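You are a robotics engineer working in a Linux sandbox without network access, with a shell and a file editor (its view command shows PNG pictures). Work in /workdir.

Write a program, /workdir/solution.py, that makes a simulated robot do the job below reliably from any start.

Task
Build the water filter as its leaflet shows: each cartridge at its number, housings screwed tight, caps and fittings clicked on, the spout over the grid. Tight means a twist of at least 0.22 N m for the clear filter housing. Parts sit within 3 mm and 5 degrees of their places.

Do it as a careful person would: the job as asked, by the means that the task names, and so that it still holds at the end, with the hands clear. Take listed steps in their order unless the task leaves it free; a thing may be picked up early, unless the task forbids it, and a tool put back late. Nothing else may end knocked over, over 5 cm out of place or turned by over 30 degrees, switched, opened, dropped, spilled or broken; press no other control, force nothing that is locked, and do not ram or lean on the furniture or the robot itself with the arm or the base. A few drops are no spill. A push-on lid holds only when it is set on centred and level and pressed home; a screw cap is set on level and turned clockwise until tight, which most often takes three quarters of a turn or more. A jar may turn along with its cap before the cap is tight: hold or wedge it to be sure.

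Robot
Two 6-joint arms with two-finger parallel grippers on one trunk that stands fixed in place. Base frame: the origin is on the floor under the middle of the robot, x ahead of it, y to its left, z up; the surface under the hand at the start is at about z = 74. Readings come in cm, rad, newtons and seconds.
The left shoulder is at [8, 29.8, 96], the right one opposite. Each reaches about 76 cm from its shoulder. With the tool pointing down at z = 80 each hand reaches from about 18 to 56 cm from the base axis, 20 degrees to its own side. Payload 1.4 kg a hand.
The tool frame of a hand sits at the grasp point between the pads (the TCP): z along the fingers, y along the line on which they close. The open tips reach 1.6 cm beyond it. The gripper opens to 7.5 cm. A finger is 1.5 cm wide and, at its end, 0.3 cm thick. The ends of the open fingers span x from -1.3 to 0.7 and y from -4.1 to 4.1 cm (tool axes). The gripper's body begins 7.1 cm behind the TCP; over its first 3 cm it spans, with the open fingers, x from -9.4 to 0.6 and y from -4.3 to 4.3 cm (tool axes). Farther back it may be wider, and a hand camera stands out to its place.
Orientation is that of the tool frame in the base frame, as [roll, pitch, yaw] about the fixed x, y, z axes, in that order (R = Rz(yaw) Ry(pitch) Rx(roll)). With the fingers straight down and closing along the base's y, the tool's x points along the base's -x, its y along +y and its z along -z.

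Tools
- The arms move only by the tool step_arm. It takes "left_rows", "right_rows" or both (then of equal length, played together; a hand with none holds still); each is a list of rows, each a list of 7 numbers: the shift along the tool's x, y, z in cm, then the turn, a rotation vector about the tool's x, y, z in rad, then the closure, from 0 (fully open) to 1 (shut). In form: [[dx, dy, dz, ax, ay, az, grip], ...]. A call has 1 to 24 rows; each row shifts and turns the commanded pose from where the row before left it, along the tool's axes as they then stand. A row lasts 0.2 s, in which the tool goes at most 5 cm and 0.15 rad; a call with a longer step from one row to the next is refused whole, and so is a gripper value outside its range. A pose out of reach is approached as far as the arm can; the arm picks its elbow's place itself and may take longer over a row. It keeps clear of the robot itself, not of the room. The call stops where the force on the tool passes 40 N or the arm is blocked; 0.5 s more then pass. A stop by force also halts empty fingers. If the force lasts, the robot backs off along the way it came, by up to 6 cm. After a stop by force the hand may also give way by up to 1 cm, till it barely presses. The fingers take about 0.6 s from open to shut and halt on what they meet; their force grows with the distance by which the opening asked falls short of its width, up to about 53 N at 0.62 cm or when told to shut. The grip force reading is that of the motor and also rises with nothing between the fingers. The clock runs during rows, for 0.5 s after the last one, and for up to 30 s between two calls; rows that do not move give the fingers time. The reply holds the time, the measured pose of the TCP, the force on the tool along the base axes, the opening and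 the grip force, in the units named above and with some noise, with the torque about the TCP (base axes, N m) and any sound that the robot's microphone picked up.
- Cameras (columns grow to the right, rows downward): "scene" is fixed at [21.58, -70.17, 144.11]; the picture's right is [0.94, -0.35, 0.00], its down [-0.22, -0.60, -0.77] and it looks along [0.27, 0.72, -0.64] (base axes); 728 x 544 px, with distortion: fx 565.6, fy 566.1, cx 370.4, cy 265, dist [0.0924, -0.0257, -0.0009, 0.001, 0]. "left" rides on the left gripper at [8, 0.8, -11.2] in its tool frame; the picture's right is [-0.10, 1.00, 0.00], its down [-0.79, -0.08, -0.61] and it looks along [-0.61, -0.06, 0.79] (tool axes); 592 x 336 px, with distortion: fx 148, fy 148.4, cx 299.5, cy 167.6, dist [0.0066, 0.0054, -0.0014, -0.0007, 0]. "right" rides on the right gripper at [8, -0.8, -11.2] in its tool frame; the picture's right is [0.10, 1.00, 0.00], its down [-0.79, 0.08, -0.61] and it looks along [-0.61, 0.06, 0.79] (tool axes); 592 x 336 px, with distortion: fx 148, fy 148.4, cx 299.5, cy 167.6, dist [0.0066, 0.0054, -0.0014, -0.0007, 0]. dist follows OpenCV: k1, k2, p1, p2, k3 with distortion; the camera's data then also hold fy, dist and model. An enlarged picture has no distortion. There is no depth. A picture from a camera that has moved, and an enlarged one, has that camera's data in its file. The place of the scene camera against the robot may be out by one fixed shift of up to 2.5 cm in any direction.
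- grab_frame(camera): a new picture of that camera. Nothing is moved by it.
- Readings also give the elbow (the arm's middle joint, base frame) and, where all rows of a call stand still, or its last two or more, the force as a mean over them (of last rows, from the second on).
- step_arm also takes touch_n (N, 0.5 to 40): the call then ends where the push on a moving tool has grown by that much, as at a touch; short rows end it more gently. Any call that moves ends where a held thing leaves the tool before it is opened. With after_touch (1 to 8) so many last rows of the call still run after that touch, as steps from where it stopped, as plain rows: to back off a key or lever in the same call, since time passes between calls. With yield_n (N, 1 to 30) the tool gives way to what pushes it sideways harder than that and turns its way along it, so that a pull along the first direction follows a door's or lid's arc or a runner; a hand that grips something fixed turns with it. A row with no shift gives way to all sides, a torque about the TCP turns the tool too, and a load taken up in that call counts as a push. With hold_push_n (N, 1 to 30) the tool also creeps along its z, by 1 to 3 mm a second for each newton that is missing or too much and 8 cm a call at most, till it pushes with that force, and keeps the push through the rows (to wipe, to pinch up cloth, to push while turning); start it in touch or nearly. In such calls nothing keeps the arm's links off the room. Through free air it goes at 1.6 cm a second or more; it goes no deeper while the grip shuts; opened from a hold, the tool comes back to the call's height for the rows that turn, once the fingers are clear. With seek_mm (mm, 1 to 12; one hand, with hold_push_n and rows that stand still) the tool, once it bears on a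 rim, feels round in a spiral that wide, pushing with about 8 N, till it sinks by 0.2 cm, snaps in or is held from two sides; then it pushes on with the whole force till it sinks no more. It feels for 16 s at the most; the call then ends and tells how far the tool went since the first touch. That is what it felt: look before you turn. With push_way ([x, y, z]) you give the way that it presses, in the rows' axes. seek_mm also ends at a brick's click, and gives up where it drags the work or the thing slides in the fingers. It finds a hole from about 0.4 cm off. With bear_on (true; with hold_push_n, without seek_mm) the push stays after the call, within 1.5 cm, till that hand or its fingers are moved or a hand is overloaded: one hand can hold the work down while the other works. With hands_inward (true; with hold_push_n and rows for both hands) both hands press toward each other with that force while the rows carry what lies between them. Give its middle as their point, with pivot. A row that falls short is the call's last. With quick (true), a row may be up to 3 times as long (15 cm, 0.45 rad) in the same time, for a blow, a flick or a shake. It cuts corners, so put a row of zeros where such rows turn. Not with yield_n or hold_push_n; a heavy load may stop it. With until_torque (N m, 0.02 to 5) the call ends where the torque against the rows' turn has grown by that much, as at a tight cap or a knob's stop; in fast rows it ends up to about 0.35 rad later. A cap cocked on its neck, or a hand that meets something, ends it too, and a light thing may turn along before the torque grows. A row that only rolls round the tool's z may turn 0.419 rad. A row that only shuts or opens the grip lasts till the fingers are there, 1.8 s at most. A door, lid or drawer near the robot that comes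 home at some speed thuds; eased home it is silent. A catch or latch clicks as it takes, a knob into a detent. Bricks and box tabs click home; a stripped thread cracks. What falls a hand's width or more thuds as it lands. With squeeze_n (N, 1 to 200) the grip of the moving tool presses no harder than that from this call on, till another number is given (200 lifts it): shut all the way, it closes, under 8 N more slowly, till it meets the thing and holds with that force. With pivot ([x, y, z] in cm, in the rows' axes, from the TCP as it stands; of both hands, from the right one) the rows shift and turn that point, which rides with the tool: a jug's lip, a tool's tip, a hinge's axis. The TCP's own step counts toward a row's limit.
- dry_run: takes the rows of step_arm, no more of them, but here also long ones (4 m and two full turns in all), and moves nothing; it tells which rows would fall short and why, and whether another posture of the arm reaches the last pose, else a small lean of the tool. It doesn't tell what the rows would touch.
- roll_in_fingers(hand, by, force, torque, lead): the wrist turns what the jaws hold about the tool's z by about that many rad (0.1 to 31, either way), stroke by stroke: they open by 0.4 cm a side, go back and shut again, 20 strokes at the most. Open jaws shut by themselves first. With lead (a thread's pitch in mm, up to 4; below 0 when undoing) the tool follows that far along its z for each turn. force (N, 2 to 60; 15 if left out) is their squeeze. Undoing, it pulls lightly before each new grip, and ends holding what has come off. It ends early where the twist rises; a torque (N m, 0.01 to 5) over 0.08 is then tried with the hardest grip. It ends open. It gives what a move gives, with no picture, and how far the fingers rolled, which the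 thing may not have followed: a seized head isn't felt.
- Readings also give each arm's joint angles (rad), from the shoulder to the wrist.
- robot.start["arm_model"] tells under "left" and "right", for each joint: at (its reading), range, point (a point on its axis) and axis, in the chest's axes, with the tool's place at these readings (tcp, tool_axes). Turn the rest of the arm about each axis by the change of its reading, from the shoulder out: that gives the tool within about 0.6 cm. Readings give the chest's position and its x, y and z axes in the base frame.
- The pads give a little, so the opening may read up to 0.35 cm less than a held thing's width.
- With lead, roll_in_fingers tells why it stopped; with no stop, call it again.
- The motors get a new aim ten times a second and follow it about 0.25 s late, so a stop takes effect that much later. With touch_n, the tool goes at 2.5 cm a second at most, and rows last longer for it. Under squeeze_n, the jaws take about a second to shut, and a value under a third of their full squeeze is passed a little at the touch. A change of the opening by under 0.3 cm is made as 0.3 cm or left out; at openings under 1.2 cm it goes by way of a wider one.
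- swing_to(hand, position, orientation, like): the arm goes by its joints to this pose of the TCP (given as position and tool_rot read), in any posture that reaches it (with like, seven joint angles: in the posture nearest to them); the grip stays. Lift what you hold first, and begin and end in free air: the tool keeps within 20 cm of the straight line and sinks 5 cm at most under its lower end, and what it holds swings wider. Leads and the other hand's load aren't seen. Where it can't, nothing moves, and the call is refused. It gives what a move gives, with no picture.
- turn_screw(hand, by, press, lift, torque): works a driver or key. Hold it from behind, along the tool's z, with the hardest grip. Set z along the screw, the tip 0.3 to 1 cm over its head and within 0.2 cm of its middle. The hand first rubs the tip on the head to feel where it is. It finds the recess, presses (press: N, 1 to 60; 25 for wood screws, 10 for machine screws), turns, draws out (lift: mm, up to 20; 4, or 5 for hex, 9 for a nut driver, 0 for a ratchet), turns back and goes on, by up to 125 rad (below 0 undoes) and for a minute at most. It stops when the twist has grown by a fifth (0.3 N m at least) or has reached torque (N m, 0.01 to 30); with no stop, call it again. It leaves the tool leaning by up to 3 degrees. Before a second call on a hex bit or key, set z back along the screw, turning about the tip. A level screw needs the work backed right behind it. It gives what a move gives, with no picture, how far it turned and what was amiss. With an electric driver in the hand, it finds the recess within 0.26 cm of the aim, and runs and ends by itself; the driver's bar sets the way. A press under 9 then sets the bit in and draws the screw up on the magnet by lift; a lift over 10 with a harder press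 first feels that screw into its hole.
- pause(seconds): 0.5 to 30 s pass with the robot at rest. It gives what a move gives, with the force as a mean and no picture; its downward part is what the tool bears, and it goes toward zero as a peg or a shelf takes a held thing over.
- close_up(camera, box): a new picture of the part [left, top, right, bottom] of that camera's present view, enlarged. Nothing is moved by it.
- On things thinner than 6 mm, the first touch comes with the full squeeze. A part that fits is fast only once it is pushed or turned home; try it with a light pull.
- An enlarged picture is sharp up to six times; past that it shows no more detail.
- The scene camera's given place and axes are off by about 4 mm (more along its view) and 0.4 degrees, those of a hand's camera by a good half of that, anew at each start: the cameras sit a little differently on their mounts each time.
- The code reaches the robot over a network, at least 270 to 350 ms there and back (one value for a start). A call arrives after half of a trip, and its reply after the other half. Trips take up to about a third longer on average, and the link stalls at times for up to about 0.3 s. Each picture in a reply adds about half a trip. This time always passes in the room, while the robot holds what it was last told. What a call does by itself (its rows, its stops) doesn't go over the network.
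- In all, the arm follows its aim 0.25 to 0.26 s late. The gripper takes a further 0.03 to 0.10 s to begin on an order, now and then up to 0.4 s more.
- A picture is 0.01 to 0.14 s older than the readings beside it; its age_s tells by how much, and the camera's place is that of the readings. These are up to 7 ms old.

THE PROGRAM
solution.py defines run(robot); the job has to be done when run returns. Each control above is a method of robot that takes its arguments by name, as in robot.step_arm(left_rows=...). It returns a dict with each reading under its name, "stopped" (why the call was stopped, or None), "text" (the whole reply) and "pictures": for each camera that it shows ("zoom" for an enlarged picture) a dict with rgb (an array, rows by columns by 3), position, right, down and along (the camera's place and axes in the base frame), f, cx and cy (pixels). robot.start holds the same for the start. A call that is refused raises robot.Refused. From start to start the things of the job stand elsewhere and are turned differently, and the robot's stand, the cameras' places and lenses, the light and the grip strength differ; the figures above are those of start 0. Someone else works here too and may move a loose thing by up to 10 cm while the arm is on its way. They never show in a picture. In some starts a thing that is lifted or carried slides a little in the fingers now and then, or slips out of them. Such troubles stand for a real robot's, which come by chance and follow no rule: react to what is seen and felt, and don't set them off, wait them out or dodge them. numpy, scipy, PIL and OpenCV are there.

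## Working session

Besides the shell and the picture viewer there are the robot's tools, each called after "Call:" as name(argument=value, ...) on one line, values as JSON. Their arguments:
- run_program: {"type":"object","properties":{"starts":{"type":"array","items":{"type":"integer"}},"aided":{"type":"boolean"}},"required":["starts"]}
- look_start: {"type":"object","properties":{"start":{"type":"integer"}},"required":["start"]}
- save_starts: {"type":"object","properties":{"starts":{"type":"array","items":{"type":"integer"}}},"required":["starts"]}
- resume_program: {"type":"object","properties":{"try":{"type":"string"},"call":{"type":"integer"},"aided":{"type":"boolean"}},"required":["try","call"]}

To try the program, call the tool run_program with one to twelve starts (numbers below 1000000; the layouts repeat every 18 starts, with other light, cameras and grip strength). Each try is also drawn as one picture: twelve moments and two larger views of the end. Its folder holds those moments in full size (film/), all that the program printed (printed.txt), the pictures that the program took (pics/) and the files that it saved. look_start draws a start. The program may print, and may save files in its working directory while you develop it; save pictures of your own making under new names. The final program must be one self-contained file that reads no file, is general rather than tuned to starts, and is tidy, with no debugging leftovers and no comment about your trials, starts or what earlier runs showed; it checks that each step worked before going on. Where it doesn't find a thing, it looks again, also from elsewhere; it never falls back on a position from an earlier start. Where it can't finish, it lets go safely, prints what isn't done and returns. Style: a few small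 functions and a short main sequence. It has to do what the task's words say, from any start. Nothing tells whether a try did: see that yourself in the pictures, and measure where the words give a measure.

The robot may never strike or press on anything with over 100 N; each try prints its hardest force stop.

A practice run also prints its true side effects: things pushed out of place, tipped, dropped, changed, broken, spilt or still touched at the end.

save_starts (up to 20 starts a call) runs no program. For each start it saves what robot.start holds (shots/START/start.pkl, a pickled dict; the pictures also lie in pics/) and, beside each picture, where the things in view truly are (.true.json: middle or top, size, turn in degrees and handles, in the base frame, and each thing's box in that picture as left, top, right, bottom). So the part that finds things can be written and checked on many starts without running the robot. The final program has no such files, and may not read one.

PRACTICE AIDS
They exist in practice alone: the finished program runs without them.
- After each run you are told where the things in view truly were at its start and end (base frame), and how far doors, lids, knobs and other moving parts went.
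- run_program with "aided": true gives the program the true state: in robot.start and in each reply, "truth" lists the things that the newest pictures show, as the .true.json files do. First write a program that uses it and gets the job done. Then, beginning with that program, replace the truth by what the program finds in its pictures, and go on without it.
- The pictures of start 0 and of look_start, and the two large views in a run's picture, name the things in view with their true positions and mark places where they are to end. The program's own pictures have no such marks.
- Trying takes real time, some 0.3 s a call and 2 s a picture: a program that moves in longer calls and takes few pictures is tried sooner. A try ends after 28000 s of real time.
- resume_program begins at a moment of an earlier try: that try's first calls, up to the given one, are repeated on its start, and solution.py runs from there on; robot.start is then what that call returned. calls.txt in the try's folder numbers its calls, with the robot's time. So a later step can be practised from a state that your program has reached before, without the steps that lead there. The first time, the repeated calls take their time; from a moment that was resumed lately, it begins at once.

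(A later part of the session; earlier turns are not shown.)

```bash
sed -n 900,1400p /tmp/final_check.py
```

```text
def distinct(kind, frames, gap, count):
    """The first of these poses that are at least gap apart."""
    frames, chosen = np.array(frames), []
    while len(frames) and len(chosen) < count:
        chosen.append(frames[0])
        frames = frames[kind.apart(frames[0], frames) > gap]
    return np.array(chosen)


def overlap(kind, frame, colourings):
    """How much more of its colour there is within the thing's silhouette at this pose than round it, up to 1."""
    body, within, around = Body(kind, frame), np.array([0., 5.]), np.array([0., 5.])
    points = apply(frame, np.random.default_rng(0).uniform(kind.low - 1.2, kind.high + 1.2, (500, 3)))
    for view in best_views(kind, frame, colourings):
        eye = view.camera[:3, 3]
        inside, near = (body.hides(2 * points - eye, eye, margin) for margin in (0, 1))
        values = sample(colourings[view], view.pixels(np.eye(4), points[None]))[0]
        within += inside @ values + (0, .1 * inside.sum())
        around += (near & ~inside) @ values
    within, around = within[0] / within[1], around[0] / around[1]
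    return max(within - around, 0) / (within + .25)


def best_views(kind, frame, views):
    return sorted(views, key=lambda view: -view.extent(kind, frame))[:4]


def find(kind, views, known, middle, reach):
    """The best fit of a thing of this kind within reach of a point of the table, apart from the known bodies.

    The first of those is the base.
    """
    height = min(apply(kind.rests, kind.points)[..., 2].max() + BASE_HEIGHT, 13)
    colourings = {view: view.colouring(kind, known) for view in views}

    def fitted(frame):
        chosen = [view.among(known) for view in best_views(kind, frame, views)]
        spread = resting(kind, frame, .3 + kind.radius / 25, .1)
        each = [locate(some, kind, frame, spread) for some in ([chosen] if len(views) > 2 else zip(chosen))]
        fit = max(each, key=lambda fit: fit.found * fit.support)
        fit.support, fit.overlap = np.mean([fit.support for fit in each]), overlap(kind, fit.frame, colourings)
        free = gaps(apply(fit.frame, kind.skin)[:, None], 0, known, TABLE - 1) > 0
        fit.merit = fit.support * fit.overlap * free.mean()
        return fit

    fits = []
    while len(fits) < 10 and not any(fit.merit > CONVINCING for fit in fits):
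        frames = guesses(kind, colourings, known[0].frame, np.r_[middle - reach, TABLE - 1],
                         np.r_[middle + reach, TABLE + height + 1.5])
        frames = sorted(frames, key=lambda frame: -overlap(kind, frame, colourings))
        upright = [frame for frame in frames if frame[2, 2] > .9]
        fits += map(fitted, distinct(kind, frames[:4] + upright[:1] + frames[4:], .8, 5))
        best = max(fits, key=lambda fit: fit.merit).frame
        pivot = pose(Body(kind, best).middle)
        fits.append(fitted(pivot @ spin('z', PI) @ inv(pivot) @ best))
    return max(fits, key=lambda fit: fit.merit)


def find_all(kinds, views, base, ghosts):
    """A pose for each of these things; doubtful ones are looked for again once the others are known."""
    bodies, merits = {}, {}
    for index, kind in [*enumerate(kinds)] * 2:
        if merits.get(index, 0) < CONVINCING:
            bodies.pop(index, None)
            known = [base, *bodies.values(), *(ghost for ghost in ghosts if ghost.shape is kind)]
            fit = find(kind, views, known, base.frame[:2, 3] + (1, 3), np.array((27, 47)))
            bodies[index], merits[index] = Body(kind, fit.frame), fit.merit
    return [bodies[index].frame for index in range(len(kinds))]


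# ---------------------------------------------------------------- calibration

def find_base(camera, box, base, reach, blockers=()):
    """The pose in which a roughly calibrated camera sees the base, within reach of where it is thought; or None."""
    view = camera.picture(box)
    tint = view.tints
    white = (norm(tint[..., :2] - (.16, .1), axis=2) < .08) & (tint[..., 2] > -.1)
    white = cv2.GaussianBlur(white.astype(np.float32), (0, 0), 3)
    inner = np.array([(x, y, 0) for x in np.linspace(-7.5, 7.5, 6) for y in np.linspace(-12, 12, 8)])
    outer = np.array([(x, y, 0) for x in np.linspace(-12, 12, 7) for y in np.linspace(-16, 16, 9)
                      if abs(x) > 11 or abs(y) > 15])

    def score(frames):
        return sample(white, view.pixels(frames, inner)).mean(1) - sample(white, view.pixels(frames, outer)).mean(1)

    shifts = pose([(x, y, 0) for x in range(-reach, reach + 1, 2) for y in range(-reach, reach + 1, 2)])
    frames = (base.frame @ shifts[:, None] @ spin('z', np.linspace(-.6, .6, 7))).reshape(-1, 4, 4)
    frames, _ = climb(score, frames[np.argsort(-score(frames))[:40:5]], doubt(np.eye(4), (1, 1, 0), (0, 0, .1)))
    for frame in (frames[0], base.frame, *frames[1:4]):
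        spread = np.hstack([doubt(inv(frame) @ camera.camera, 1, 4.5 / camera.lens['f']), doubt(np.eye(4), 1, .04)])
        close = camera.zoom(apply(frame, base.shape.points), 3, blockers)
        fit = locate([close], base.shape, frame, spread)
        fit = locate([close], base.shape, fit.frame, spread / 3)
        if fit.support > .5 and fit.found > 200:
            return fit.frame
    return None


def sight_base(arm, base, shift, turn):
    """What one picture of the base tells about the arm: its angles, the base from the camera, and a weight."""
    view = arm.zoom(apply(base, BASE.points), 1 + 2 * shift)
    wrist = inv(base) @ arm.tool @ pose((-4, 0, -15))
    spread = doubt(wrist, shift, turn)
    fit = locate([view], BASE, base, spread)
    fit = fit if fit.support > .6 else locate([view], BASE, fit.frame, spread / 2)
    if fit.support < .55 or fit.found < 200:
        return None
    play = doubt(wrist, .08, .004)
    return arm, arm.bent, inv(arm.camera) @ fit.frame, inv(np.linalg.cholesky(inv(fit.certainty) + play @ play.T))


def adjust(arms, mounts, sights, base):
    """Sets the joint offsets, shoulder shift and camera mount that bring all sights to one base; gives that."""
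    likely = np.r_[9, 9, 1, np.tile([.02, .02, .02, .05, .04, .04, .4, .3, .3, .05, .05, .1, .004, .004, .004], 2)]

    def misses(values):
        frame = pose((*values[:2], 0)) @ base @ spin('z', values[2])
        out = [values / likely]
        for arm, own in zip(arms, values[3:].reshape(2, -1)):
            arm.offsets, arm.shift, arm.mount = own[:6], own[6:9], mounts[arm] @ exp(own[9:])
            mine = [sight[1:] for sight in sights if sight[0] is arm]
            if mine:
                angles, seen, weights = map(np.array, zip(*mine))
                error = log(inv(frame) @ arm.place(angles + arm.offsets) @ arm.mount @ seen)
                out.append((weights @ error[..., None]).ravel())
        return np.concatenate(out)

    values = least_squares(misses, np.zeros(len(likely)), x_scale=likely, loss='soft_l1', f_scale=3).x
    misses(values)
    return pose((*values[:2], 0)) @ base @ spin('z', values[2])


def calibrate(arms):
    """Finds the base, and calibrates both arms by looking at it from several postures; gives the base's pose."""
    base, sights, mounts = None, [], {arm: arm.mount for arm in arms}
    for arm in arms:
        arm.grip(FULL_OPENING)
        arm.follow([arm.solve(arm.over(arm.joints[0] * arm.side, 26, 103, .15))])
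    for arm in arms:
        arm.follow([arm.solve(arm.parked)])
    for arm in arms:
        for x, y in [(46, 3) if base is None else base[:2, 3], (38, 10), (38, -8), (56, -8), (56, 10)]:
            arm.follow([arm.solve(arm.overlook(x, y))])
            mount = arm.find_fingers()
            arm.mount = mounts[arm] = mounts[arm] if mount is None else mount
            seen = find_base(arm, [130, 0, 470, 193], Body(BASE, pose((48, 0, TABLE + BASE_HEIGHT))), 22)
            if seen is not None:
                break
        else:
            raise Setback('the base is not found')
        sights.append(sight_base(arm, seen, .2, .01))
        base = adjust(arms, mounts, [s for s in sights if s], level(seen, TABLE + BASE_HEIGHT) if base is None else base)
        for joints in calibration_postures(arm, base):
            arm.follow([joints])
            sights.append(sight_base(arm, base, .5, .025))
            base = adjust(arms, mounts, [s for s in sights if s], base)
        arm.follow([arm.solve(arm.parked)])
    return base


def calibration_postures(arm, base):
    """Varied postures above all parts, in which the base lies in the free part of the picture."""
    count = 4000
    tools = np.array([arm.over(*values) for values in RANDOM.uniform((-1.1, 26, 96, 0, 0), (0, 52, 102, .8, 0), (400, 5))])
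    tools = (tools[:, None] @ exp(RANDOM.uniform(-1, 1, (400, count // 400, 6)) * (0, 0, 0, .5, 0, 1.4))).reshape(-1, 4, 4)
    joints = arm.solve(tools)
    at = View(arm.lens, np.eye(4)).pixels(inv(tools @ arm.mount) @ base, [(0, 0, 0)])[:, 0]
    behind = apply(inv(base), tools[:, :3, 3])[:, 0] > 0
    joints = joints[(arm.room(joints) > .1) & (abs(at - (300, 95)) < (70, 30)).all(1) & ~behind]
    chosen = [arm.joints]
    while len(chosen) < 6 and len(joints):
        chosen.append(joints[norm(joints[:, None] - chosen, axis=2).min(1).argmax()])
    return sorted(chosen[1:], key=lambda angles: angles[5])


# ---------------------------------------------------------------- keeping clear

def gripper_balls():
    """Balls that fill the gripper: centre, radius with a margin, and the side of the finger that each rides on."""
    balls = [(x, y, -8.6, 1.5, 0) for x in (-7.9, -5.6, -3.2, -.9) for y in (-3.1, -1, 1, 3.1)]
    balls += [(-4.4, 0, -12, 3.2, 0), (-4.4, 0, -15.5, 4, 0), (-4.4, 0, -19.5, 4.5, 0),
              (1.5, 0, -13, 1.4, 0), (5, 0, -13, 1.4, 0), (8.6, .5, -12, 2, 0), (8.6, -.5, -12, 2, 0)]
    for z in (1.4, .7, -.1, -1, -2, -3.1, -4.3, -5.6):
        back, thick = (np.interp(-z, -FINGER_SECTIONS[:, 0], FINGER_SECTIONS[:, i]) for i in (1, 2))
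        balls += [(x, side * thick / 2, z, thick / 2, side) for side in (-1, 1)
                  for x in np.linspace(back + thick / 2, .63 - thick / 2, 3 if z > -.5 else 5)]
    balls = np.array(balls)
    return balls[:, :3], balls[:, 3] + .03 * norm(balls[:, :3] - (0, 0, 1.4), axis=1), balls[:, 4]


BALLS, BALL_RADII, BALL_SIDES = gripper_balls()
WRIST_BALLS = [(0, 0, 0), (7.4, 0, 4), (7.4, 0, 7)]  # in the frame of the fourth link, whose motor stands out far
SLACK = 1.3  # by how much the fingers open wider than the thing between them
RING_DIP = .45  # how much deeper than planned the fingers go round a ring, so that their tips may rest on what it lies on


def gaps(points, radii, bodies, floor=TABLE):
    """For each set of balls, its distance from the table and the bodies, up to 3 cm."""
    flat, radii = points.reshape(-1, 3), np.broadcast_to(radii, points.shape[:-1]).ravel()
    gap = np.minimum(flat[:, 2] - floor - radii, 3)
    for body in bodies:
        corners = apply(body.frame, body.shape.skin)
        near = np.flatnonzero(flat[:, 2] - radii < corners[:, 2].max() + 3.5)
        near = near[norm(flat[near] - body.middle, axis=1) - radii[near] < body.shape.radius + 3]
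        gap[near] = np.minimum(gap[near], body.shape.distance(apply(inv(body.frame), flat[near])) - radii[near])
    return gap.reshape(points.shape[:-1]).min(-1)


def clearance(tools, openings, bodies, floor=TABLE):
    """The gripper's distance from the table and the bodies at these poses."""
    balls = BALLS + np.multiply.outer(np.multiply.outer(openings, BALL_SIDES / 2), (0, 1, 0))
    return gaps(apply(tools, balls), BALL_RADII, bodies, floor)


def freedom(arm, tools, openings, bodies):
    """The clearance, counting the wrist too, and the trunk, which the arm keeps off by its own readings."""
    joints = arm.solve(tools)
    wrist = apply(pose(arm.shift) @ links(arm.side, joints)[3], WRIST_BALLS)
    return np.min([clearance(tools, openings, bodies), gaps(wrist, 3.3, bodies),
                   clearance(forward(arm.side, joints - arm.offsets), openings, [TRUNK], -np.inf)], 0)


def backed(tools, distance=4):
    """The poses from which the open fingers come to these: up and back."""
    return pose(distance * unit(UP - tools[..., :3, 2])) @ tools


def route(arm, tool, back, rise):
    """A path in joint angles to a pose: back along the fingers, up, over and down."""
    ends, low = np.array([arm.tool @ pose(-back * UP), tool]), LOW + arm.offsets + .06
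    tops = arm.solve(raised(ends, ends[:, 2, 3].max() + rise - ends[:, 2, 3]))
    tops += np.outer(np.maximum(low[2] - tops[:, 2], 0), (0, -.5, 1, -.5, 0, 0))
    corners = [arm.joints, arm.solve(ends[0]), *np.clip(tops, low, HIGH + arm.offsets - .06), arm.solve(tool)]
    return np.vstack([np.linspace(a, b, 13)[1:] for a, b in zip(corners, corners[1:])])


def shortfall(arm, path, bodies):
    """By how much the hand and its load come too near to the bodies on a path; near its ends they may come nearer."""
    tools = arm.place(path)
    gap = freedom(arm, tools, arm.opening, bodies)
    if arm.part:
        gap = np.minimum(gap, gaps(apply(tools @ arm.load, arm.part.shape.skin), .3, bodies))
    needed = np.min([gap[end] + .15 * norm((tools - tools[end])[:, :3, 3], axis=1) for end in (0, -1)], 0)
    return max((np.minimum(needed - .3, 2.5) - gap).max(), 0)


def travel(arm, tool, bodies, speed=1.):
    """Moves to a pose by the lowest route that is clear of the bodies, or else by the clearest."""
    options = []
    for back, rise in product([0] if arm.part else [0, 3, 6], (0, 3, 6, 10, 14, 19, 25)):
        path = route(arm, tool, back, rise)
        options.append((shortfall(arm, path, bodies), path))
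        if options[-1][0] == 0:
            break
    path = min(options, key=lambda option: option[0])[1]
    path[:-1] = ndimage.uniform_filter1d(path, 3, 0, mode='nearest')[:-1]
    if arm.follow(path, speed) or arm.miss(tool) > 3:
        raise Setback('the arm did not get there')


def viewpoints(arm, point, bodies, count):
    """Tool poses from which the camera has a free, close view of a point, from ways far apart."""
    ways = unit(RANDOM.normal(size=(3000, 3)) * (1, 1, .3) + 1.2 * UP)
    eyes = point + ways * RANDOM.uniform(21, 32, (len(ways), 1))
    turns = np.cross(UP, -ways)
    turns = unit(turns) * np.arccos(-ways[:, 2:])
    cameras = pose(eyes, turns) @ spin('z', RANDOM.uniform(-PI, PI, len(ways))) @ spin('x', -.45)
    tools = cameras @ inv(arm.mount)
    good = np.flatnonzero((arm.room(arm.solve(tools)) > .1) & (ways[:, 2] > .55))
    good = good[freedom(arm, tools[good], FULL_OPENING, bodies) > 2.5]
    hidden = np.any([body.hides(eyes[good], point + 1.5 * UP, .5) for body in bodies], 0)
    chosen, last = [], arm.joints
    while len(chosen) < count and len(good):
        apart = np.min([np.ones(len(good))] + [norm(ways[good] - ways[i], axis=1) for i in chosen], 0)
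        cost = .5 * norm(arm.solve(tools[good]) - last, axis=1) + 3 * hidden + norm(eyes[good] - point, axis=1) / 20
        chosen.append(good[(cost - 4 * np.minimum(apart, .7)).argmin()])
        last = arm.solve(tools[chosen[-1]])
    return tools[chosen]


# ---------------------------------------------------------------- choosing grasps

def tool_costs(arm, tools, widths, bodies, lift, among=True, leeway=0.):
    """How awkward these tool poses are for taking or leaving a thing; infinite where they can't be used.

    among: which of them to rate; leeway: how much of the margins round the gripper may be used up.
    """
    costs = np.full(tools.shape[:-2], np.inf)
    index = np.flatnonzero(np.broadcast_to(among, costs.shape))
    tools, widths = tools.reshape(-1, 4, 4)[index], np.broadcast_to(widths, costs.shape).flat[index]
    openings = np.minimum(widths + SLACK, FULL_OPENING)
    joints, stops = arm.solve(tools), (tools, backed(tools), raised(tools, lift))
    room = np.min([arm.room(arm.solve(stop)) for stop in stops], 0)
    gap = np.where(room > .04 - leeway / 10, 3., -9.)
    gap[gap > 0] = clearance(tools[gap > 0], openings[gap > 0], [])
    for stop, opening in zip((*stops, tools), (openings, openings, openings, widths)):
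        open_yet = gap > -leeway
        if open_yet.any():
            gap[open_yet] = np.minimum(gap[open_yet], freedom(arm, stop[open_yet], opening[open_yet], bodies))
    awkward = (3 * np.maximum(1 - gap / .7, 0) ** 2 + 3 * np.maximum(1 - room / .35, 0) ** 2
               + (1 + tools[:, 2, 2]) + abs(tools[:, 2, 1]) + abs(joints[:, 5]) / 5
               + norm(tools[:, :2, 3] - (6, 30 * arm.side), axis=1) / 30 + 5 * np.maximum(1 - joints[:, 2], 0)
               + sum(1.5 * (norm((tools - tool)[:, :3, :3], axis=(1, 2)) < .4) for tool in arm.mishaps))
    costs.flat[index] = np.where(gap > -leeway, awkward, np.inf)
    return costs


@cache
class Grasps:
    """The ways to hold a kind of thing: the tool's pose in its frame, the width held and a cost."""

    def __init__(self, kind):
        tilts = np.radians(np.arange(-133, 134, 7))
        rows = [(pinch @ spin('y', PI + tilt) @ pose(-depth * UP), width, cost + .3 * depth)
                for pinch, width, cost in PINCHES[kind] for tilt in tilts for depth in (1.1, .4)[:1 + (width > .6)]]
        frames, widths, costs = map(np.array, zip(*rows))
        self.kind, self.itself = kind, [Body(kind, pose())]
        palm = gaps(apply(frames, BALLS[BALL_SIDES == 0]), BALL_RADII[BALL_SIDES == 0], self.itself, -np.inf)
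        fits = (clearance(frames, widths + 1, self.itself, -np.inf) > .2) & (palm > 1)
        self.frames, self.widths, self.costs = frames[fits], widths[fits], costs[fits]

    def rate(self, arms, frames, bodies, lift, among=(True, True), leeway=0.):
        """The costs of the grasps on the thing at these poses, by arm, pose and grasp."""
        tools = frames[:, None] @ self.frames
        costs = np.array([tool_costs(arm, tools, self.widths, bodies, lift, only, leeway) for arm, only in zip(arms, among)])
        at, index = np.nonzero(np.isfinite(costs).any(0))
        for way in (2, 4):
            coming = inv(frames)[at] @ backed(tools[at, index], way)
            snags = clearance(coming, self.widths[index] + SLACK, self.itself, -np.inf) < .1
            costs[:, at[snags], index[snags]] = np.inf
        return costs


class Hold:
    """How a thing is to be held: by which arm, with the tool at which pose in its frame, and across what width."""

    def __init__(self, arm, grasps, turn, index):
        self.arm, self.width = arm, grasps.widths[index]
        self.grasp = raised(grasps.kind.twins[turn] @ grasps.frames[index], -RING_DIP * (grasps.kind is RING))


def cheapest(costs):
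    if not np.isfinite(costs.min()):
        raise Setback('there is no way to hold it')
    return np.unravel_index(costs.argmin(), costs.shape)


def plan_turn(arms, part, angle, bodies, leeway):
    """A hold from above on an upright part, and how much of a turn about its axis can be made in that hold."""
    grasps, costs = Grasps(part.shape), [np.zeros(2)]
    angles = np.linspace(0, angle, int(abs(angle) / .26) + 2)
    for frame in part.frame @ spin('z', angles):
        costs.append(grasps.rate(arms, frame @ part.shape.twins, bodies, 0, np.isfinite(costs[-1]), leeway))
    costs = np.maximum.accumulate(costs[1:])[1:] + grasps.costs + 4 * (1 + grasps.frames[:, 2, 2])
    length, arm, turn, index = cheapest((costs.T + 2 * len(costs) / np.arange(1, len(angles))).T)
    return Hold(arms[arm], grasps, turn, index), angles[length + 1]


def taking_costs(arms, part, bodies, leeway=0.):
    """The costs of the grasps on a loose part, by arm, turn and grasp; one that seems sunk is set on the table."""
    grasps, sunk = Grasps(part.shape), TABLE - apply(part.frame, part.shape.points)[:, 2].min()
    frames = raised(part.frame, sunk * (sunk > -.6)) @ part.shape.twins
    return grasps.rate(arms, frames, bodies, 3, leeway=leeway) + grasps.costs


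def plan_carry(arms, part, goals, lift, bodies, later, table, leeway):
    """The first hold of the cheapest way to take a part to one of its goals, and the station to leave it at, if any.

    With bodies that come later, it has to wait at a station that is clear of those.
    """
    grasps, twins = Grasps(part.shape), part.shape.twins
    taking, bodies = taking_costs(arms, part, bodies, leeway), [*bodies, *later]
    first, last = taking.min(1), grasps.rate(arms, goals, bodies, lift, leeway=leeway).min(1)
    direct = last[None] + (np.inf if later else 0)
    ends, totals, rated = [None], first + direct, []
    for among, enough in ((np.isfinite(first) | np.isfinite(last), 9), ((True, True), 21)):
        if totals.min() < enough:
            break
        ends += stations(part.shape, table, bodies)
        rated += [grasps.rate(arms, frame @ twins, bodies, 3, among).min(1) for frame in ends[len(totals):]]
        costs, onward = np.array(rated), np.full(len(rated), np.inf)
        for _ in range(3):
            holding = np.minimum(last, (costs + onward[:, None, None]).min(0)) + grasps.costs
            onward = 2 + (costs + holding).min((1, 2))
        totals = first + np.vstack([direct, costs + onward[:, None, None]])
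    end, arm, index = cheapest(totals)
    return Hold(arms[arm], grasps, taking[arm, :, index].argmin(), index), ends[end]


# ---------------------------------------------------------------- the job

def round_pinches(*levels, turns=(0,)):
    return [(pose(height * UP, turn * UP), width, cost) for height, width, cost in levels for turn in turns]


PINCHES = {  # a frame between the pads, whose y is the line on which they close; the width; a cost
    RING: [(pose((0, 2.7, .3 + RING_DIP), turn * UP), .5, 0) for turn in (0, PI)],
    **{kind: round_pinches((8.2, 3.8, 0), (6.5, 3.8, .3)) for kind in CARTRIDGES},
    CAP: round_pinches((.85, 3, 0)),
    HOUSING: round_pinches((9.8, 5.76, 0), (7.8, 5.6, .5), (5.8, 5.6, 1)),
    DISH: [(pose((0, y, 1.1), PI / 2 * UP), 5.55, abs(y) / 4) for y in (-2, 0, 2)]
    + [(pose((0, y, 1.1)), .22, 1.5) for y in (-4.14, 4.14)],
    GRID: [(pose((0, y, 1.9), PI / 2 * UP), 4.7, abs(y) / 4) for y in (-2, 0, 2)],
    KNOB: round_pinches((1.4, 3, 0)),
    ELBOW: [(pose((0, -.62, 2.12), (turn + off) * UP), 3.44, .3) for turn in (0, PI) for off in (-.2, 0, .2)]
    + [(pose(1.52 * UP, (turn, 0, 0)), 3.05, .5) for turn in (PI / 2, -PI / 2)]
    + round_pinches((1.9, 2.2, 0), turns=(PI / 2, -PI / 2)) + round_pinches((.8, 2.2, .5), turns=circle(12)),
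    SPOUT: round_pinches((4.7, .96, 0), (1.8, 3.34, 2), (7.5, .96, 1.8), turns=circle(24))}
SWIVELS = {ELBOW: range(-165, 180, 15), SPOUT: range(-165, 50, 15)}  # the turns in which these may be set on, in degrees
SURROUNDINGS = Shape(*(Solid('black', block(length, width, -BASE_HEIGHT, top, at)) for length, width, top, at in (
    (70, 20, 16, (0, 59, 0)), (34, 18, -.5, (-3, -52.5, 0)), (20, 18, 16, (25, -52.5, 0)), (70, 10, 12, (0, -66.5, 0)))))
FRONT_EDGE = -21.5  # how far before the base's middle the table surely reaches
STOCK = [LEAFLET, CARTRIDGES[2], RING_RACK, SPOUT_RACK, *[CAP] * 3, *[HOUSING] * 3, CARTRIDGES[1], CARTRIDGES[0],
         GRID, DISH, KNOB, SPOUT, ELBOW, *[RING] * 3]  # all loose things, those that are easily found first


class Step:
    """A step of the leaflet: a part and its seat on the base.

    heights: where it is lined up on its way down; drop: how far over the seat it is let go; fastening: 'tamp',
    'click', 'screw' or None; proud, within: how high it may seem to stand before and after it is made fast.
    """

    def __init__(self, kind, at, heights, drop=0., fastening=None, proud=.3, within=.3):
        self.kind, self.seat, self.heights, self.drop = kind, pose(at), heights, drop
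        self.fastening, self.proud, self.within = fastening, proud, within
        self.turns = spin('z', np.radians(SWIVELS[kind])) if kind in SWIVELS else kind.twins


STEPS = [*[Step(RING, neck, [0], 1.8, 'tamp', 2.15) for neck in NECKS],
         *[Step(kind, neck, [3.4]) for kind, neck in zip(CARTRIDGES, NECKS)],
         *[Step(CAP, (x, y, 9.6), [1.15], 0, 'click', .4, .2) for x, y, _ in NECKS],
         *[Step(HOUSING, (x, y, .57), [10.2, .7], .8, 'screw', 1.35, .45) for x, y, _ in NECKS],
         Step(DISH, DISH_FRAME, [.8], proud=.3, within=.25), Step(GRID, (*DISH_FRAME[:2], .4), [1.3], .3, proud=.75),
         *[Step(kind, stub, [1.6], .2, 'click', .9, .25)
           for kind, stub in ((ELBOW, ELBOW_STUB), (KNOB, KNOB_STUB), (SPOUT, SPOUT_STUB))]]


def stations(kind, table, bodies):
    """Some free places on the table where a thing may be set down to be taken anew; table is the base's first pose."""
    spots = table @ pose([(x, y, -BASE_HEIGHT) for x in range(-20, 12, 3) for y in range(-36, 37, 3)])
    spots = spots[gaps(spots[:, None, :3, 3] + 4 * UP, 0, bodies) > 2.9]
    frames = spots[:, None, None] @ spin('z', circle(12))[:, None] @ kind.rests[:{RING: 1, SPOUT: 2}.get(kind)]
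    frames = RANDOM.permutation(frames.reshape(-1, 4, 4))[:1500]
    points = apply(frames, kind.skin)
    free = (gaps(points, 0, bodies, -np.inf) > 2) & (apply(inv(table), points)[..., 0].min(1) > FRONT_EDGE)
    return list(frames[free][:80])


# ---------------------------------------------------------------- knowing where things are

UNMOVED = 0, doubt(pose(), (.08, .08, .2), (.02, .02, .05))  # pairs of a rise and a spread: how a part may be off its pose
UPRIGHT = 0, doubt(pose(), (.05, .05, .3), (.004, .004, .05))
HANGING = .85, doubt(pose(), (.12, .12, .2), (.2, .2, .05))


class Part(Body):
    """A loose thing; sure tells whether it has been seen from close by where it is now."""
    sure = False


class Bench:
    """The arms and cameras, the base with all that is built onto it, and the loose things."""

    def __init__(self, robot):
        self.arms, self.scene = [Arm(robot, 'left'), Arm(robot, 'right')], SceneCamera(robot)
        self.arm, self.base, self.table, self.loose, self.stock = self.arms[0], None, None, [], list(STOCK)

    def set_up(self):
        """Calibrates the arms and the scene camera on the base, and finds all loose things."""
        self.table = calibrate(self.arms)
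        self.base = Body(BASE, self.table)
        for arm in self.arms:
            arm.parked = min(map(arm.aside, (.6, .9, 1.2, 1.5)), key=lambda tool: self.shade(arm, tool))
            arm.follow([arm.solve(arm.parked)])
        seen = find_base(self.scene, SCENE_VIEW, self.base, 2, self.limbs())
        if seen is not None:
            self.scene.camera = self.base.frame @ inv(seen) @ self.scene.camera
        self.take_stock()

    @property
    def snapped(self):
        return any(arm.snapped for arm in self.arms)

    def shade(self, arm, tool):
        """The share of the base that an arm at this pose hides from the scene camera."""
        points, eye = apply(self.base.frame, BASE.skin), self.scene.camera[:3, 3]
        return np.any([body.hides(points, eye, 1.5) for body in arm.limbs(arm.solve(tool))], 0).mean()

    def limbs(self, without=None):
        return [body for arm in self.arms if arm is not without for body in (*arm.hand()[:2], *arm.limbs(arm.joints))]

    def bodies(self, without=None):
        return [self.base, *(part for part in self.loose if part is not without)]

    def obstacles(self, without=None):
        return [*self.bodies(without), Body(SURROUNDINGS, self.table)]

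    def use(self, arm):
        """Makes this the working arm; the other one gets out of its way."""
        if arm is not self.arm:
```

```bash
sed -n 1400,1903p /tmp/final_check.py
```

```text
        if arm is not self.arm:
            self.move(self.arm.parked)
        self.arm = arm

    def move(self, tool, speed=1.):
        travel(self.arm, tool, self.obstacles(self.arm.part), speed)

    def take_stock(self, ghosts=()):
        """Finds all loose things in pictures of the whole table; ghosts are things that were not really there."""
        views = []
        for arm in sorted(self.arms, key=lambda arm: arm is not self.arm):
            self.use(arm)
            for x, y in ((6, -6), (-14, -6), (-14, 12), (8, 14), (10, 30), (-2, 40), (-16, 32)):
                self.move(arm.overlook(*self.table[:2, 3] + (x, y * arm.side) + RANDOM.uniform(-2, 2, 2)))
                views.append(arm.picture(TABLE_VIEW))
        self.loose = list(map(Part, self.stock, find_all(self.stock, views, self.base, ghosts)))

    def track_base(self):
        """Notices when the base has been moved."""
        seen = find_base(self.scene, SCENE_VIEW, self.base, 10, self.limbs() + self.loose)
        if seen is not None and abs(seen[2, 3] - self.base.frame[2, 3]) < 2:
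            self.move_base(level(seen, TABLE + BASE_HEIGHT))

    def move_base(self, seen, point=(0, 0, 0)):
        """Gives the base a new pose, levelled about a point; the loose parts that stand on it go along."""
        frame = level(seen, 0)
        frame = pose(point - apply(frame @ inv(seen), [point])[0]) @ frame
        for part in self.loose:
            if part is not self.arm.part and over_base(self.base.frame, [part.frame[:3, 3]]):
                part.frame = frame @ inv(self.base.frame) @ part.frame
        self.base.frame = frame

    def attach(self, part, seat):
        """Makes a finished part a piece of the base's shape."""
        local = seat if len(part.shape.twins) > 2 else level(inv(self.base.frame) @ part.frame, seat[2, 3])
        solids = [Solid('steel', GRID.points)] if part.shape is GRID else part.shape.solids
        self.base.shape = Shape(*self.base.shape.solids, *(solid.moved(local) for solid in solids))
        self.loose.remove(part)
        self.stock.remove(part.shape)


def inspect(bench, part):
    """Finds a part near where it was last seen, from two close views; tells whether it is there."""
    bench.use(min(bench.arms, key=lambda arm: abs(part.middle[1] - 30 * arm.side) - 8 * (arm is bench.arm)))
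    for _ in range(2):
        views, middle = [], part.middle
        for tool in viewpoints(bench.arm, middle, bench.obstacles(part), 2):
            bench.move(tool)
            views.append(bench.arm.zoom(apply(part.frame, part.shape.skin), 2.5))
        fit = find(part.shape, views, bench.bodies(part), middle[:2], part.shape.radius + 2.5)
        part.sure = fit.support > .3 and fit.overlap > .25
        part.frame = fit.frame if part.sure else part.frame
        if norm(part.middle - middle) < 2:
            break
    return part.sure


def refine(arm, views, part, shift, *likely):
    """Corrects the pose of a part that is in the arm's fingers, or else stands off its pose by about this shift.

    likely: pairs of a rise and a spread to be tried first; a later one has to fit clearly better.
    """
    wobble, fits = part.shape.wobble, []
    shifts, turns = (shift, shift, min(shift, .2) + 3 * wobble), (wobble, wobble, .04)
    spread = (doubt(inv(part.frame) @ arm.tool, .15, .05) if arm.part else
              doubt(inv(part.frame) @ pose(part.middle), shifts, turns))
    for rise, spread in (*likely, (0, spread), (0, 3 * spread)):
        fits.append(locate(views, part.shape, raised(part.frame, rise), spread))
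        if fits[-1].support > .65:
            break
    fit = next(fit for fit in fits if fit.support * fit.found >= .8 * max(fit.support * fit.found for fit in fits))
    part.sure = fit.support > .35
    if not part.sure:
        raise Setback('it is not seen where it should be')
    part.frame = fit.frame
    arm.update_load()


def glance(bench, part):
    """Corrects the pose of a part that is in or near the hand, by that hand's camera."""
    arm = bench.arm
    arm.update_part()
    refine(arm, [arm.zoom(apply(part.frame, part.shape.skin), 1.5, bench.bodies(part))], part, .35)


def sight(bench, camera, part):
    """A view of a part near the base, and the pose in which that camera shows the base, or None."""
    base, foot = bench.base, part.frame[:3, 3]
    blockers = bench.bodies(part)[1:] + bench.limbs(camera)
    around = block(9, 9, -np.clip(foot[2] - base.frame[2, 3], 0, 5), 0, foot)
    views = [camera.zoom(np.vstack([apply(part.frame, part.shape.skin), around]), 0, blockers)]
    if camera is bench.arm:
        with suppress(Setback):
            views.append(camera.zoom(apply(base.frame, base.shape.skin), 0, blockers))
    among = [view.among([part]) for view in views]
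    for shift in (.35, 1.2):
        spread = doubt(inv(base.frame) @ pose(foot), shift, (.006, .006, shift / 20))
        fit = locate(among, base.shape, base.frame, spread)
        if fit.support < .7:
            fit = locate(among, base.shape, fit.frame, spread * .2 / shift)
        if fit.support > .48 and fit.found > 100:
            return views[0].among([Body(base.shape, fit.frame)]), fit.frame
    return views[0].among([base]), None


def second_views(bench, part, base):
    """Views of a part by the scene camera and the idle hand's, each placed so that it shows the base at this pose."""
    for camera in (bench.scene, *(arm for arm in bench.arms if arm is not bench.arm)):
        wide = camera.view(camera.lens, bench.bodies(part) + bench.limbs(camera))
        if len(wide.outline(part.shape, part.frame)[0]) >= 15:
            view, seen = sight(bench, camera, part)
            if seen is not None:
                view.camera, view.blockers[-1].frame = base @ inv(seen) @ view.camera, base
                yield view


def look_at_base(bench, part):
    """Corrects the base's pose near a part, as the working arm has to take it; gives the view and what it showed."""
    view, seen = sight(bench, bench.arm, part)
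    if seen is not None:
        bench.move_base(seen, part.frame[:3, 3])
    return view, seen


def observe(bench, part, *likely):
    """Corrects the poses of the base and of a part near it, as the working arm has to take them.

    While a load is high over the base, that may be out of every camera's sight; it then keeps its pose.
    """
    arm = bench.arm
    arm.update_part()
    view, seen = look_at_base(bench, part)
    if seen is not None:
        others = second_views(bench, part, seen)
        return refine(arm, [view, *islice(others, 1 + (part.shape is SPOUT))], part, .15, *likely)
    views, high = list(second_views(bench, part, bench.base.frame)), (part.frame - bench.base.frame)[2, 3] > 8
    if not (arm.part and (views or high)):
        raise Setback('the base is not seen where it should be')
    refine(arm, [view], part, .15)
    if views:
        fit = locate(views, part.shape, part.frame, doubt(inv(part.frame) @ pose(part.middle), (.6, .6, .25), .005))
        if fit.support > .3:
            bench.move_base(pose((part.frame - fit.frame)[:3, 3]) @ bench.base.frame)
        elif not high:
            raise Setback('it is not seen over the base')


def misturn(bench, part, step):
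    """The turn about the upright that would set a part its proper way."""
    turns = inv(level(part.frame, 0)) @ bench.base.frame @ step.kind.twins
    return min(log(turns)[:, 5], key=abs) * (len(turns) < 3)


def misfit(bench, part, step):
    """How far a part is from its seat: sideways, in the height of its foot, by its lean and by its turn."""
    local = inv(bench.base.frame @ step.seat) @ part.frame
    lean = np.arccos(min(local[2, 2], 1))
    return norm(local[:2, 3]), abs(local[2, 3]) + lean * step.kind.high[0], lean, abs(misturn(bench, part, step))


def is_seated(bench, part, step):
    """Whether a part is down on its seat, though maybe not yet fast."""
    return np.less(misfit(bench, part, step)[:2], (.4, 1.15 * step.proud)).all()


def check(bench, part, step):
    """Looks at a part that should be on its seat; tells whether it is."""
    part.frame = level(part.frame, 0)
    part.frame[:, 3] = (bench.base.frame @ step.seat)[:, 3]
    observe(bench, part, UPRIGHT, *[HANGING] * (step.kind is RING))
    return np.less(misfit(bench, part, step), (.28, step.within, .075, .06)).all()


# ---------------------------------------------------------------- handling

def approach(bench, part, hold):
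    """Brings the open fingers round a part."""
    arm = hold.arm
    bench.use(arm)
    arm.grip(hold.width + SLACK)
    bench.move(backed(part.frame @ hold.grasp))
    if over_base(bench.base.frame, [part.frame[:3, 3]]):
        observe(bench, part, UNMOVED)
    else:
        glance(bench, part)
    arm.reach(part.frame @ hold.grasp, touch_n=18)
    if arm.miss(part.frame @ hold.grasp) > .5:
        raise Setback('the fingers did not get round it')


def grasp(arm, part, width, squeeze=200):
    arm.grip(0, min(squeeze, 30) if part.shape is RING else squeeze)
    if not max(width - .45, width / 2) < arm.opening < width + .4:
        part.sure = False
        raise Setback('the fingers did not close on it')
    arm.part, arm.width, arm.origin = part, width, arm.tool
    arm.update_load()


def let_go(arm):
    """Opens the fingers and backs them off."""
    arm.update_part()
    wanted = min(arm.opening + SLACK, FULL_OPENING)
    arm.part = None
    arm.grip(wanted)
    if arm.opening < wanted - .4:
        arm.line(raised(arm.tool, 1.5), .3, touch_n=12)
        arm.grip(wanted)
    arm.line(backed(arm.tool), touch_n=18)


def put_down(bench, tool):
    """Sets the load down with the tool at about this pose."""
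    arm, part = bench.arm, bench.arm.part
    bench.move(raised(tool, 2.5), .8)
    arm.settle(raised(tool, -.5))
    let_go(arm)
    part.sure = False


def best_turn(bench, frames, lift):
    """Of these poses of the load, the one that is easiest for the arm."""
    arm = bench.arm
    tools = frames @ inv(arm.load)
    costs = tool_costs(arm, tools, arm.width - .4, bench.obstacles(arm.part), lift, leeway=.7)
    return frames[cheapest(costs + .2 * norm(arm.solve(tools) - arm.joints, axis=1))]


def line_up(bench, place, height, from_above=True):
    """Brings the load upright and centred to a height over a place on the base."""
    arm, part = bench.arm, bench.arm.part
    for attempt, rise in list(enumerate((2, 0, 0, 0, 0, 0)))[not from_above:]:
        tool = raised(bench.base.frame @ place, height + rise) @ inv(arm.load)
        if arm.miss(raised(tool, (arm.tool - tool)[2, 3])) > 1.5:
            bench.move(tool, .8)
        elif arm.reach(tool, touch_n=16):
            raise Setback('it has met something')
        observe(bench, part)
        off = log(inv(raised(bench.base.frame @ place, height)) @ part.frame)
        askew = max(norm(off[3:5]) / 2, abs(off[5]) * (len(part.shape.twins) == 2))
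        if rise == 0 and max(norm(off[:2]) / .3, abs(off[2]) / .3, askew / .022) < .9 + attempt / 6:
            return arm.centre((bench.base.frame @ place)[:3, 3])
    raise Setback('it can\'t be lined up')


def lower(bench, place, height, within):
    """Lowers the load to a height over a place on the base; tells whether it got within so much of that."""
    arm, part = bench.arm, bench.arm.part
    arm.update_part()
    arm.settle(raised(arm.tool, (bench.base.frame @ place - part.frame)[2, 3] + height))
    observe(bench, part)
    return (part.frame - bench.base.frame @ place)[2, 3] < height + within


def set_on(bench, places, step):
    """Lines the load up over one of these places on the base and lowers it; if it lands on a rim, tries again beside."""
    *first, last = step.heights
    place = inv(bench.base.frame) @ best_turn(bench, bench.base.frame @ places, step.heights[0] + 2)
    for height in first:
        line_up(bench, place, height)
    for tap, shift in enumerate(pose([(0, 0, 0)] * 2 + list(lathe((.25, 0), sides=5)))):
        line_up(bench, shift @ place, last, tap == 0)
        if step.kind is RING:
            return
        entered = last < 1.5 or lower(bench, place, last - 1, .35)
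        if entered and lower(bench, place, -.3, step.proud - step.drop + .3):
            return
        bench.arm.line(raised(bench.arm.tool, last + 1))
    raise Setback('it does not go in')


def carry(bench, part, step, leeway, later=()):
    """Takes a part to its seat, where it ends held; or to a station, from where it can be taken better."""
    places = raised(step.seat, step.drop) @ step.turns
    hold, station = plan_carry(bench.arms, part, bench.base.frame @ places, step.heights[0] + 2,
                               bench.obstacles(part), later, bench.table, leeway)
    for arm in bench.arms:
        arm.snapped = False
    arm = hold.arm
    approach(bench, part, hold)
    grasp(arm, part, hold.width)
    if arm.line(raised(arm.tool, 3), touch_n=18):
        raise Setback('it did not come free')
    glance(bench, part)
    if station is not None:
        return put_down(bench, best_turn(bench, station @ part.shape.twins, 3) @ inv(arm.load))
    if step.kind is RING:
        tip = inv(arm.load) @ FINGERTIP
        places = raised(step.seat, NECK_HEIGHT + .3 - tip[2, 3] + .58 * abs(tip[2, 0])) @ step.turns
    set_on(bench, places, step)


def point_at(bench, part, spot, leeway, way=(0, 0, 0)):
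    """Brings the shut fingertips over a spot on the base, their edge level and at best along a way.

    Gives the pose on the base at which the tool has them on that spot.
    """
    turns = (spin('z', circle(24))[:, None] @ spin('y', PI) @ spin('x', np.linspace(-.9, .9, 13))).reshape(-1, 4, 4)
    tools, along = pose(spot) @ turns @ inv(FINGERTIP), turns[:, :3, 0] @ way
    costs = [tool_costs(arm, bench.base.frame @ tools, 0, bench.obstacles(part), 3, leeway=leeway) + (arm is not bench.arm)
             for arm in bench.arms]
    side, index = cheapest(np.array(costs) + 3 * turns[:, 2, 2] + along / 2 - along ** 2)
    bench.use(bench.arms[side])
    bench.arm.grip(0)
    bench.move(raised(bench.base.frame @ tools[index], 2))
    look_at_base(bench, part)
    return tools[index]


def tamp(bench, part, step, leeway):
    """Lets a ring fall over its neck; if it already hangs on that, presses its high side down with the fingertips."""
    if bench.arm.part:
        return let_go(bench.arm)
    high = np.r_[-unit((inv(bench.base.frame) @ part.frame)[:2, 2]), 0]
    tool, arm = point_at(bench, part, step.seat[:3, 3] + 2.7 * high + 2.4 * UP, leeway, high), bench.arm
    for beyond in (0, .3):
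        arm.reach(bench.base.frame @ pose(beyond * high) @ tool)
        arm.line(raised(arm.tool, -1.5), .3)
    arm.line(raised(arm.tool, 4))


def press(bench, part, step, leeway):
    """Presses on the flat top of a part on its seat with the fingertips; gives the force that was felt."""
    tool, arm = point_at(bench, part, step.seat[:3, 3] + (part.shape.high[2] + .8) * UP, leeway), bench.arm
    arm.reach(bench.base.frame @ tool)
    arm.settle(raised(arm.tool, -1))
    force = arm.push(FINGERTIP, 33 + 30 * leeway)
    arm.line(raised(arm.tool, 4))
    return force


def leave_on_seat(bench, part, step):
    """Lets go of a part on its seat, if that is still held, and sees that it stays there."""
    if bench.arm.part:
        let_go(bench.arm)
        observe(bench, part, UNMOVED)
        if not is_seated(bench, part, step):
            raise Setback('it does not stay on')


def swivel(bench, part, step, leeway):
    """Takes a part on its seat from above and turns it toward its proper way.

    Tells whether it has got there in a hold that suits pressing it home, which a hold for a long turn does not.
    """
    leave_on_seat(bench, part, step)
    hold, most = plan_turn(bench.arms, part, misturn(bench, part, step), bench.obstacles(part), leeway)
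    arm = hold.arm
    approach(bench, part, hold)
    grasp(arm, part, hold.width)
    for _ in range(4):
        observe(bench, part)
        angle = misturn(bench, part, step)
        if abs(angle) < .025:
            break
        partly, axis = abs(angle) > abs(most) + .15, pose(part.frame[:3, 3])
        turns = spin('z', np.linspace(0, most if partly else angle, 9)[1:])
        if arm.follow(arm.solve(axis @ turns @ inv(axis) @ arm.tool), .5, until_torque=.6):
            raise Setback('it does not turn')
        if partly or abs(most) > .5:
            return False
    return True


def click(bench, part, step, leeway):
    """Turns a part on its seat the right way and presses it home."""
    if len(part.shape.twins) == 1 or not bench.arm.part:
        if not any(swivel(bench, part, step, leeway) for _ in range(5)):
            raise Setback('it does not get the right way round')
    force = bench.arm.push(bench.arm.load, 33 + 30 * leeway)
    let_go(bench.arm)
    if not bench.snapped and part.shape is not SPOUT:
        force = press(bench, part, step, leeway)
    if not (bench.snapped or (leeway > .25 and force > 30)):
        raise Setback('it has not clicked')


def screw(bench, part, step, leeway):
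    """Screws a housing on, stroke by stroke, until it bears well over the twist asked for."""
    leave_on_seat(bench, part, step)
    part.frame = bench.base.frame @ raised(step.seat, .4)
    hold, angle = plan_turn(bench.arms, part, -2.6, bench.obstacles(part), leeway)
    arm, turns = hold.arm, spin('z', np.linspace(0, angle, 13)) @ hold.grasp
    bench.use(arm)
    arm.grip(hold.width + SLACK)
    bench.move(backed(part.frame @ hold.grasp))
    for stroke in range(int(28 / -angle) + 2):
        if stroke % 3 == 0:
            look_at_base(bench, part)
        if arm.miss(part.frame @ hold.grasp) > .3:
            arm.reach(part.frame @ hold.grasp, touch_n=18)
        grasp(arm, part, hold.width, 25)
        reached = 0
        for _ in range(3):
            stopped = arm.follow(arm.solve(part.frame @ turns[reached + 1:]), until_torque=.3, squeeze_n=25, **arm.bearing(5))
            torque = arm.twist(part.frame, .09) if stopped else 0
            if torque > .4:
                return let_go(arm)
            reached = np.argmin([arm.miss(tool) for tool in part.frame @ turns])
            if reached > 8:
                break
        arm.part = None
        arm.grip(hold.width + SLACK)
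        arm.follow(arm.solve(part.frame @ turns[reached::-1]), 1.2)
    raise Setback('it does not get tight')


# ---------------------------------------------------------------- the sequence

def leeway_at(attempt):
    """How much of the margins round the gripper an attempt may use up."""
    return min(attempt / 10, .3)


def choose_part(bench, step, attempt):
    """The loose part to use for a step, seen from close by."""
    seat, ghosts = (bench.base.frame @ step.seat)[:3, 3], []
    for _ in range(4):
        parts = sorted((part for part in bench.loose if part.shape is step.kind), key=lambda p: norm(p.frame[:3, 3] - seat))
        part = parts[0 if norm(parts[0].frame[:3, 3] - seat) < 6 else attempt % len(parts)]
        if part.sure or inspect(bench, part):
            return part
        bench.take_stock(ghosts)
        ghosts.append(part)
    raise Setback('it is not found')


def make_room(bench, step, attempt):
    """Moves away the parts for a step that the steps before it would wall in."""
    built = [Body(done.kind, bench.base.frame @ done.seat) for done in STEPS[:STEPS.index(step)]
             if done.kind is not step.kind]
    for part in bench.loose:
        if part.shape is step.kind:
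            now, then = (taking_costs(bench.arms, part, bench.obstacles(part) + more).min() for more in ([], built))
            if then > now + 3 and inspect(bench, part):
                carry(bench, part, step, leeway_at(attempt), built)


def fit_part(bench, step, attempt):
    """Brings a part to its seat, makes it fast and checks it."""
    part = choose_part(bench, step, attempt)
    for _ in range(5):
        if bench.arm.part or (step.fastening and is_seated(bench, part, step)):
            break
        if not (part.sure or inspect(bench, part)):
            raise Setback('it is not where it was left')
        carry(bench, part, step, leeway_at(attempt))
    else:
        raise Setback('it does not get to its seat')
    for _ in range(4):
        if step.fastening:
            {'tamp': tamp, 'click': click, 'screw': screw}[step.fastening](bench, part, step, leeway_at(attempt))
        else:
            let_go(bench.arm)
        if check(bench, part, step):
            return bench.attach(part, step.seat)
        if not (step.fastening and is_seated(bench, part, step)):
            break
    raise Setback('it does not sit right')


def recover(bench, step):
    """Gets the hand empty and clear after a setback."""
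    arm, part = bench.arm, bench.arm.part
    arm.mishaps.append(arm.goal)
    arm.update_part()
    if part and arm.opening < max(arm.width - .6, arm.width / 2):
        arm.part, part.sure = None, False
    if arm.part and (step.kind is RING or not is_seated(bench, part, step)):
        with suppress(Setback):
            put_down(bench, arm.origin)
    with suppress(Setback):
        let_go(arm)
    with suppress(Setback):
        bench.move(arm.parked)
        bench.track_base()


def persist(bench, step, work):
    """Does the work for a step, trying again after setbacks; tells whether it is done."""
    for arm in bench.arms:
        arm.mishaps = []
    for attempt in range(7):
        try:
            work(bench, step, attempt)
            return True
        except (Setback, bench.arm.robot.Refused) as trouble:
            print(f'{step.kind.name}: {trouble}')
            recover(bench, step)
    return False


def run(robot):
    bench, left = Bench(robot), list(STEPS)
    try:
        bench.set_up()
        for step in left:
            persist(bench, step, make_room)
        while left and persist(bench, left[0], fit_part):
            left.pop(0)
        bench.move(bench.arm.parked)
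    except (Setback, robot.Refused) as trouble:
        print(trouble)
    print('Not done: ' + ', '.join(step.kind.name for step in left) if left else 'The water filter is built.')
```

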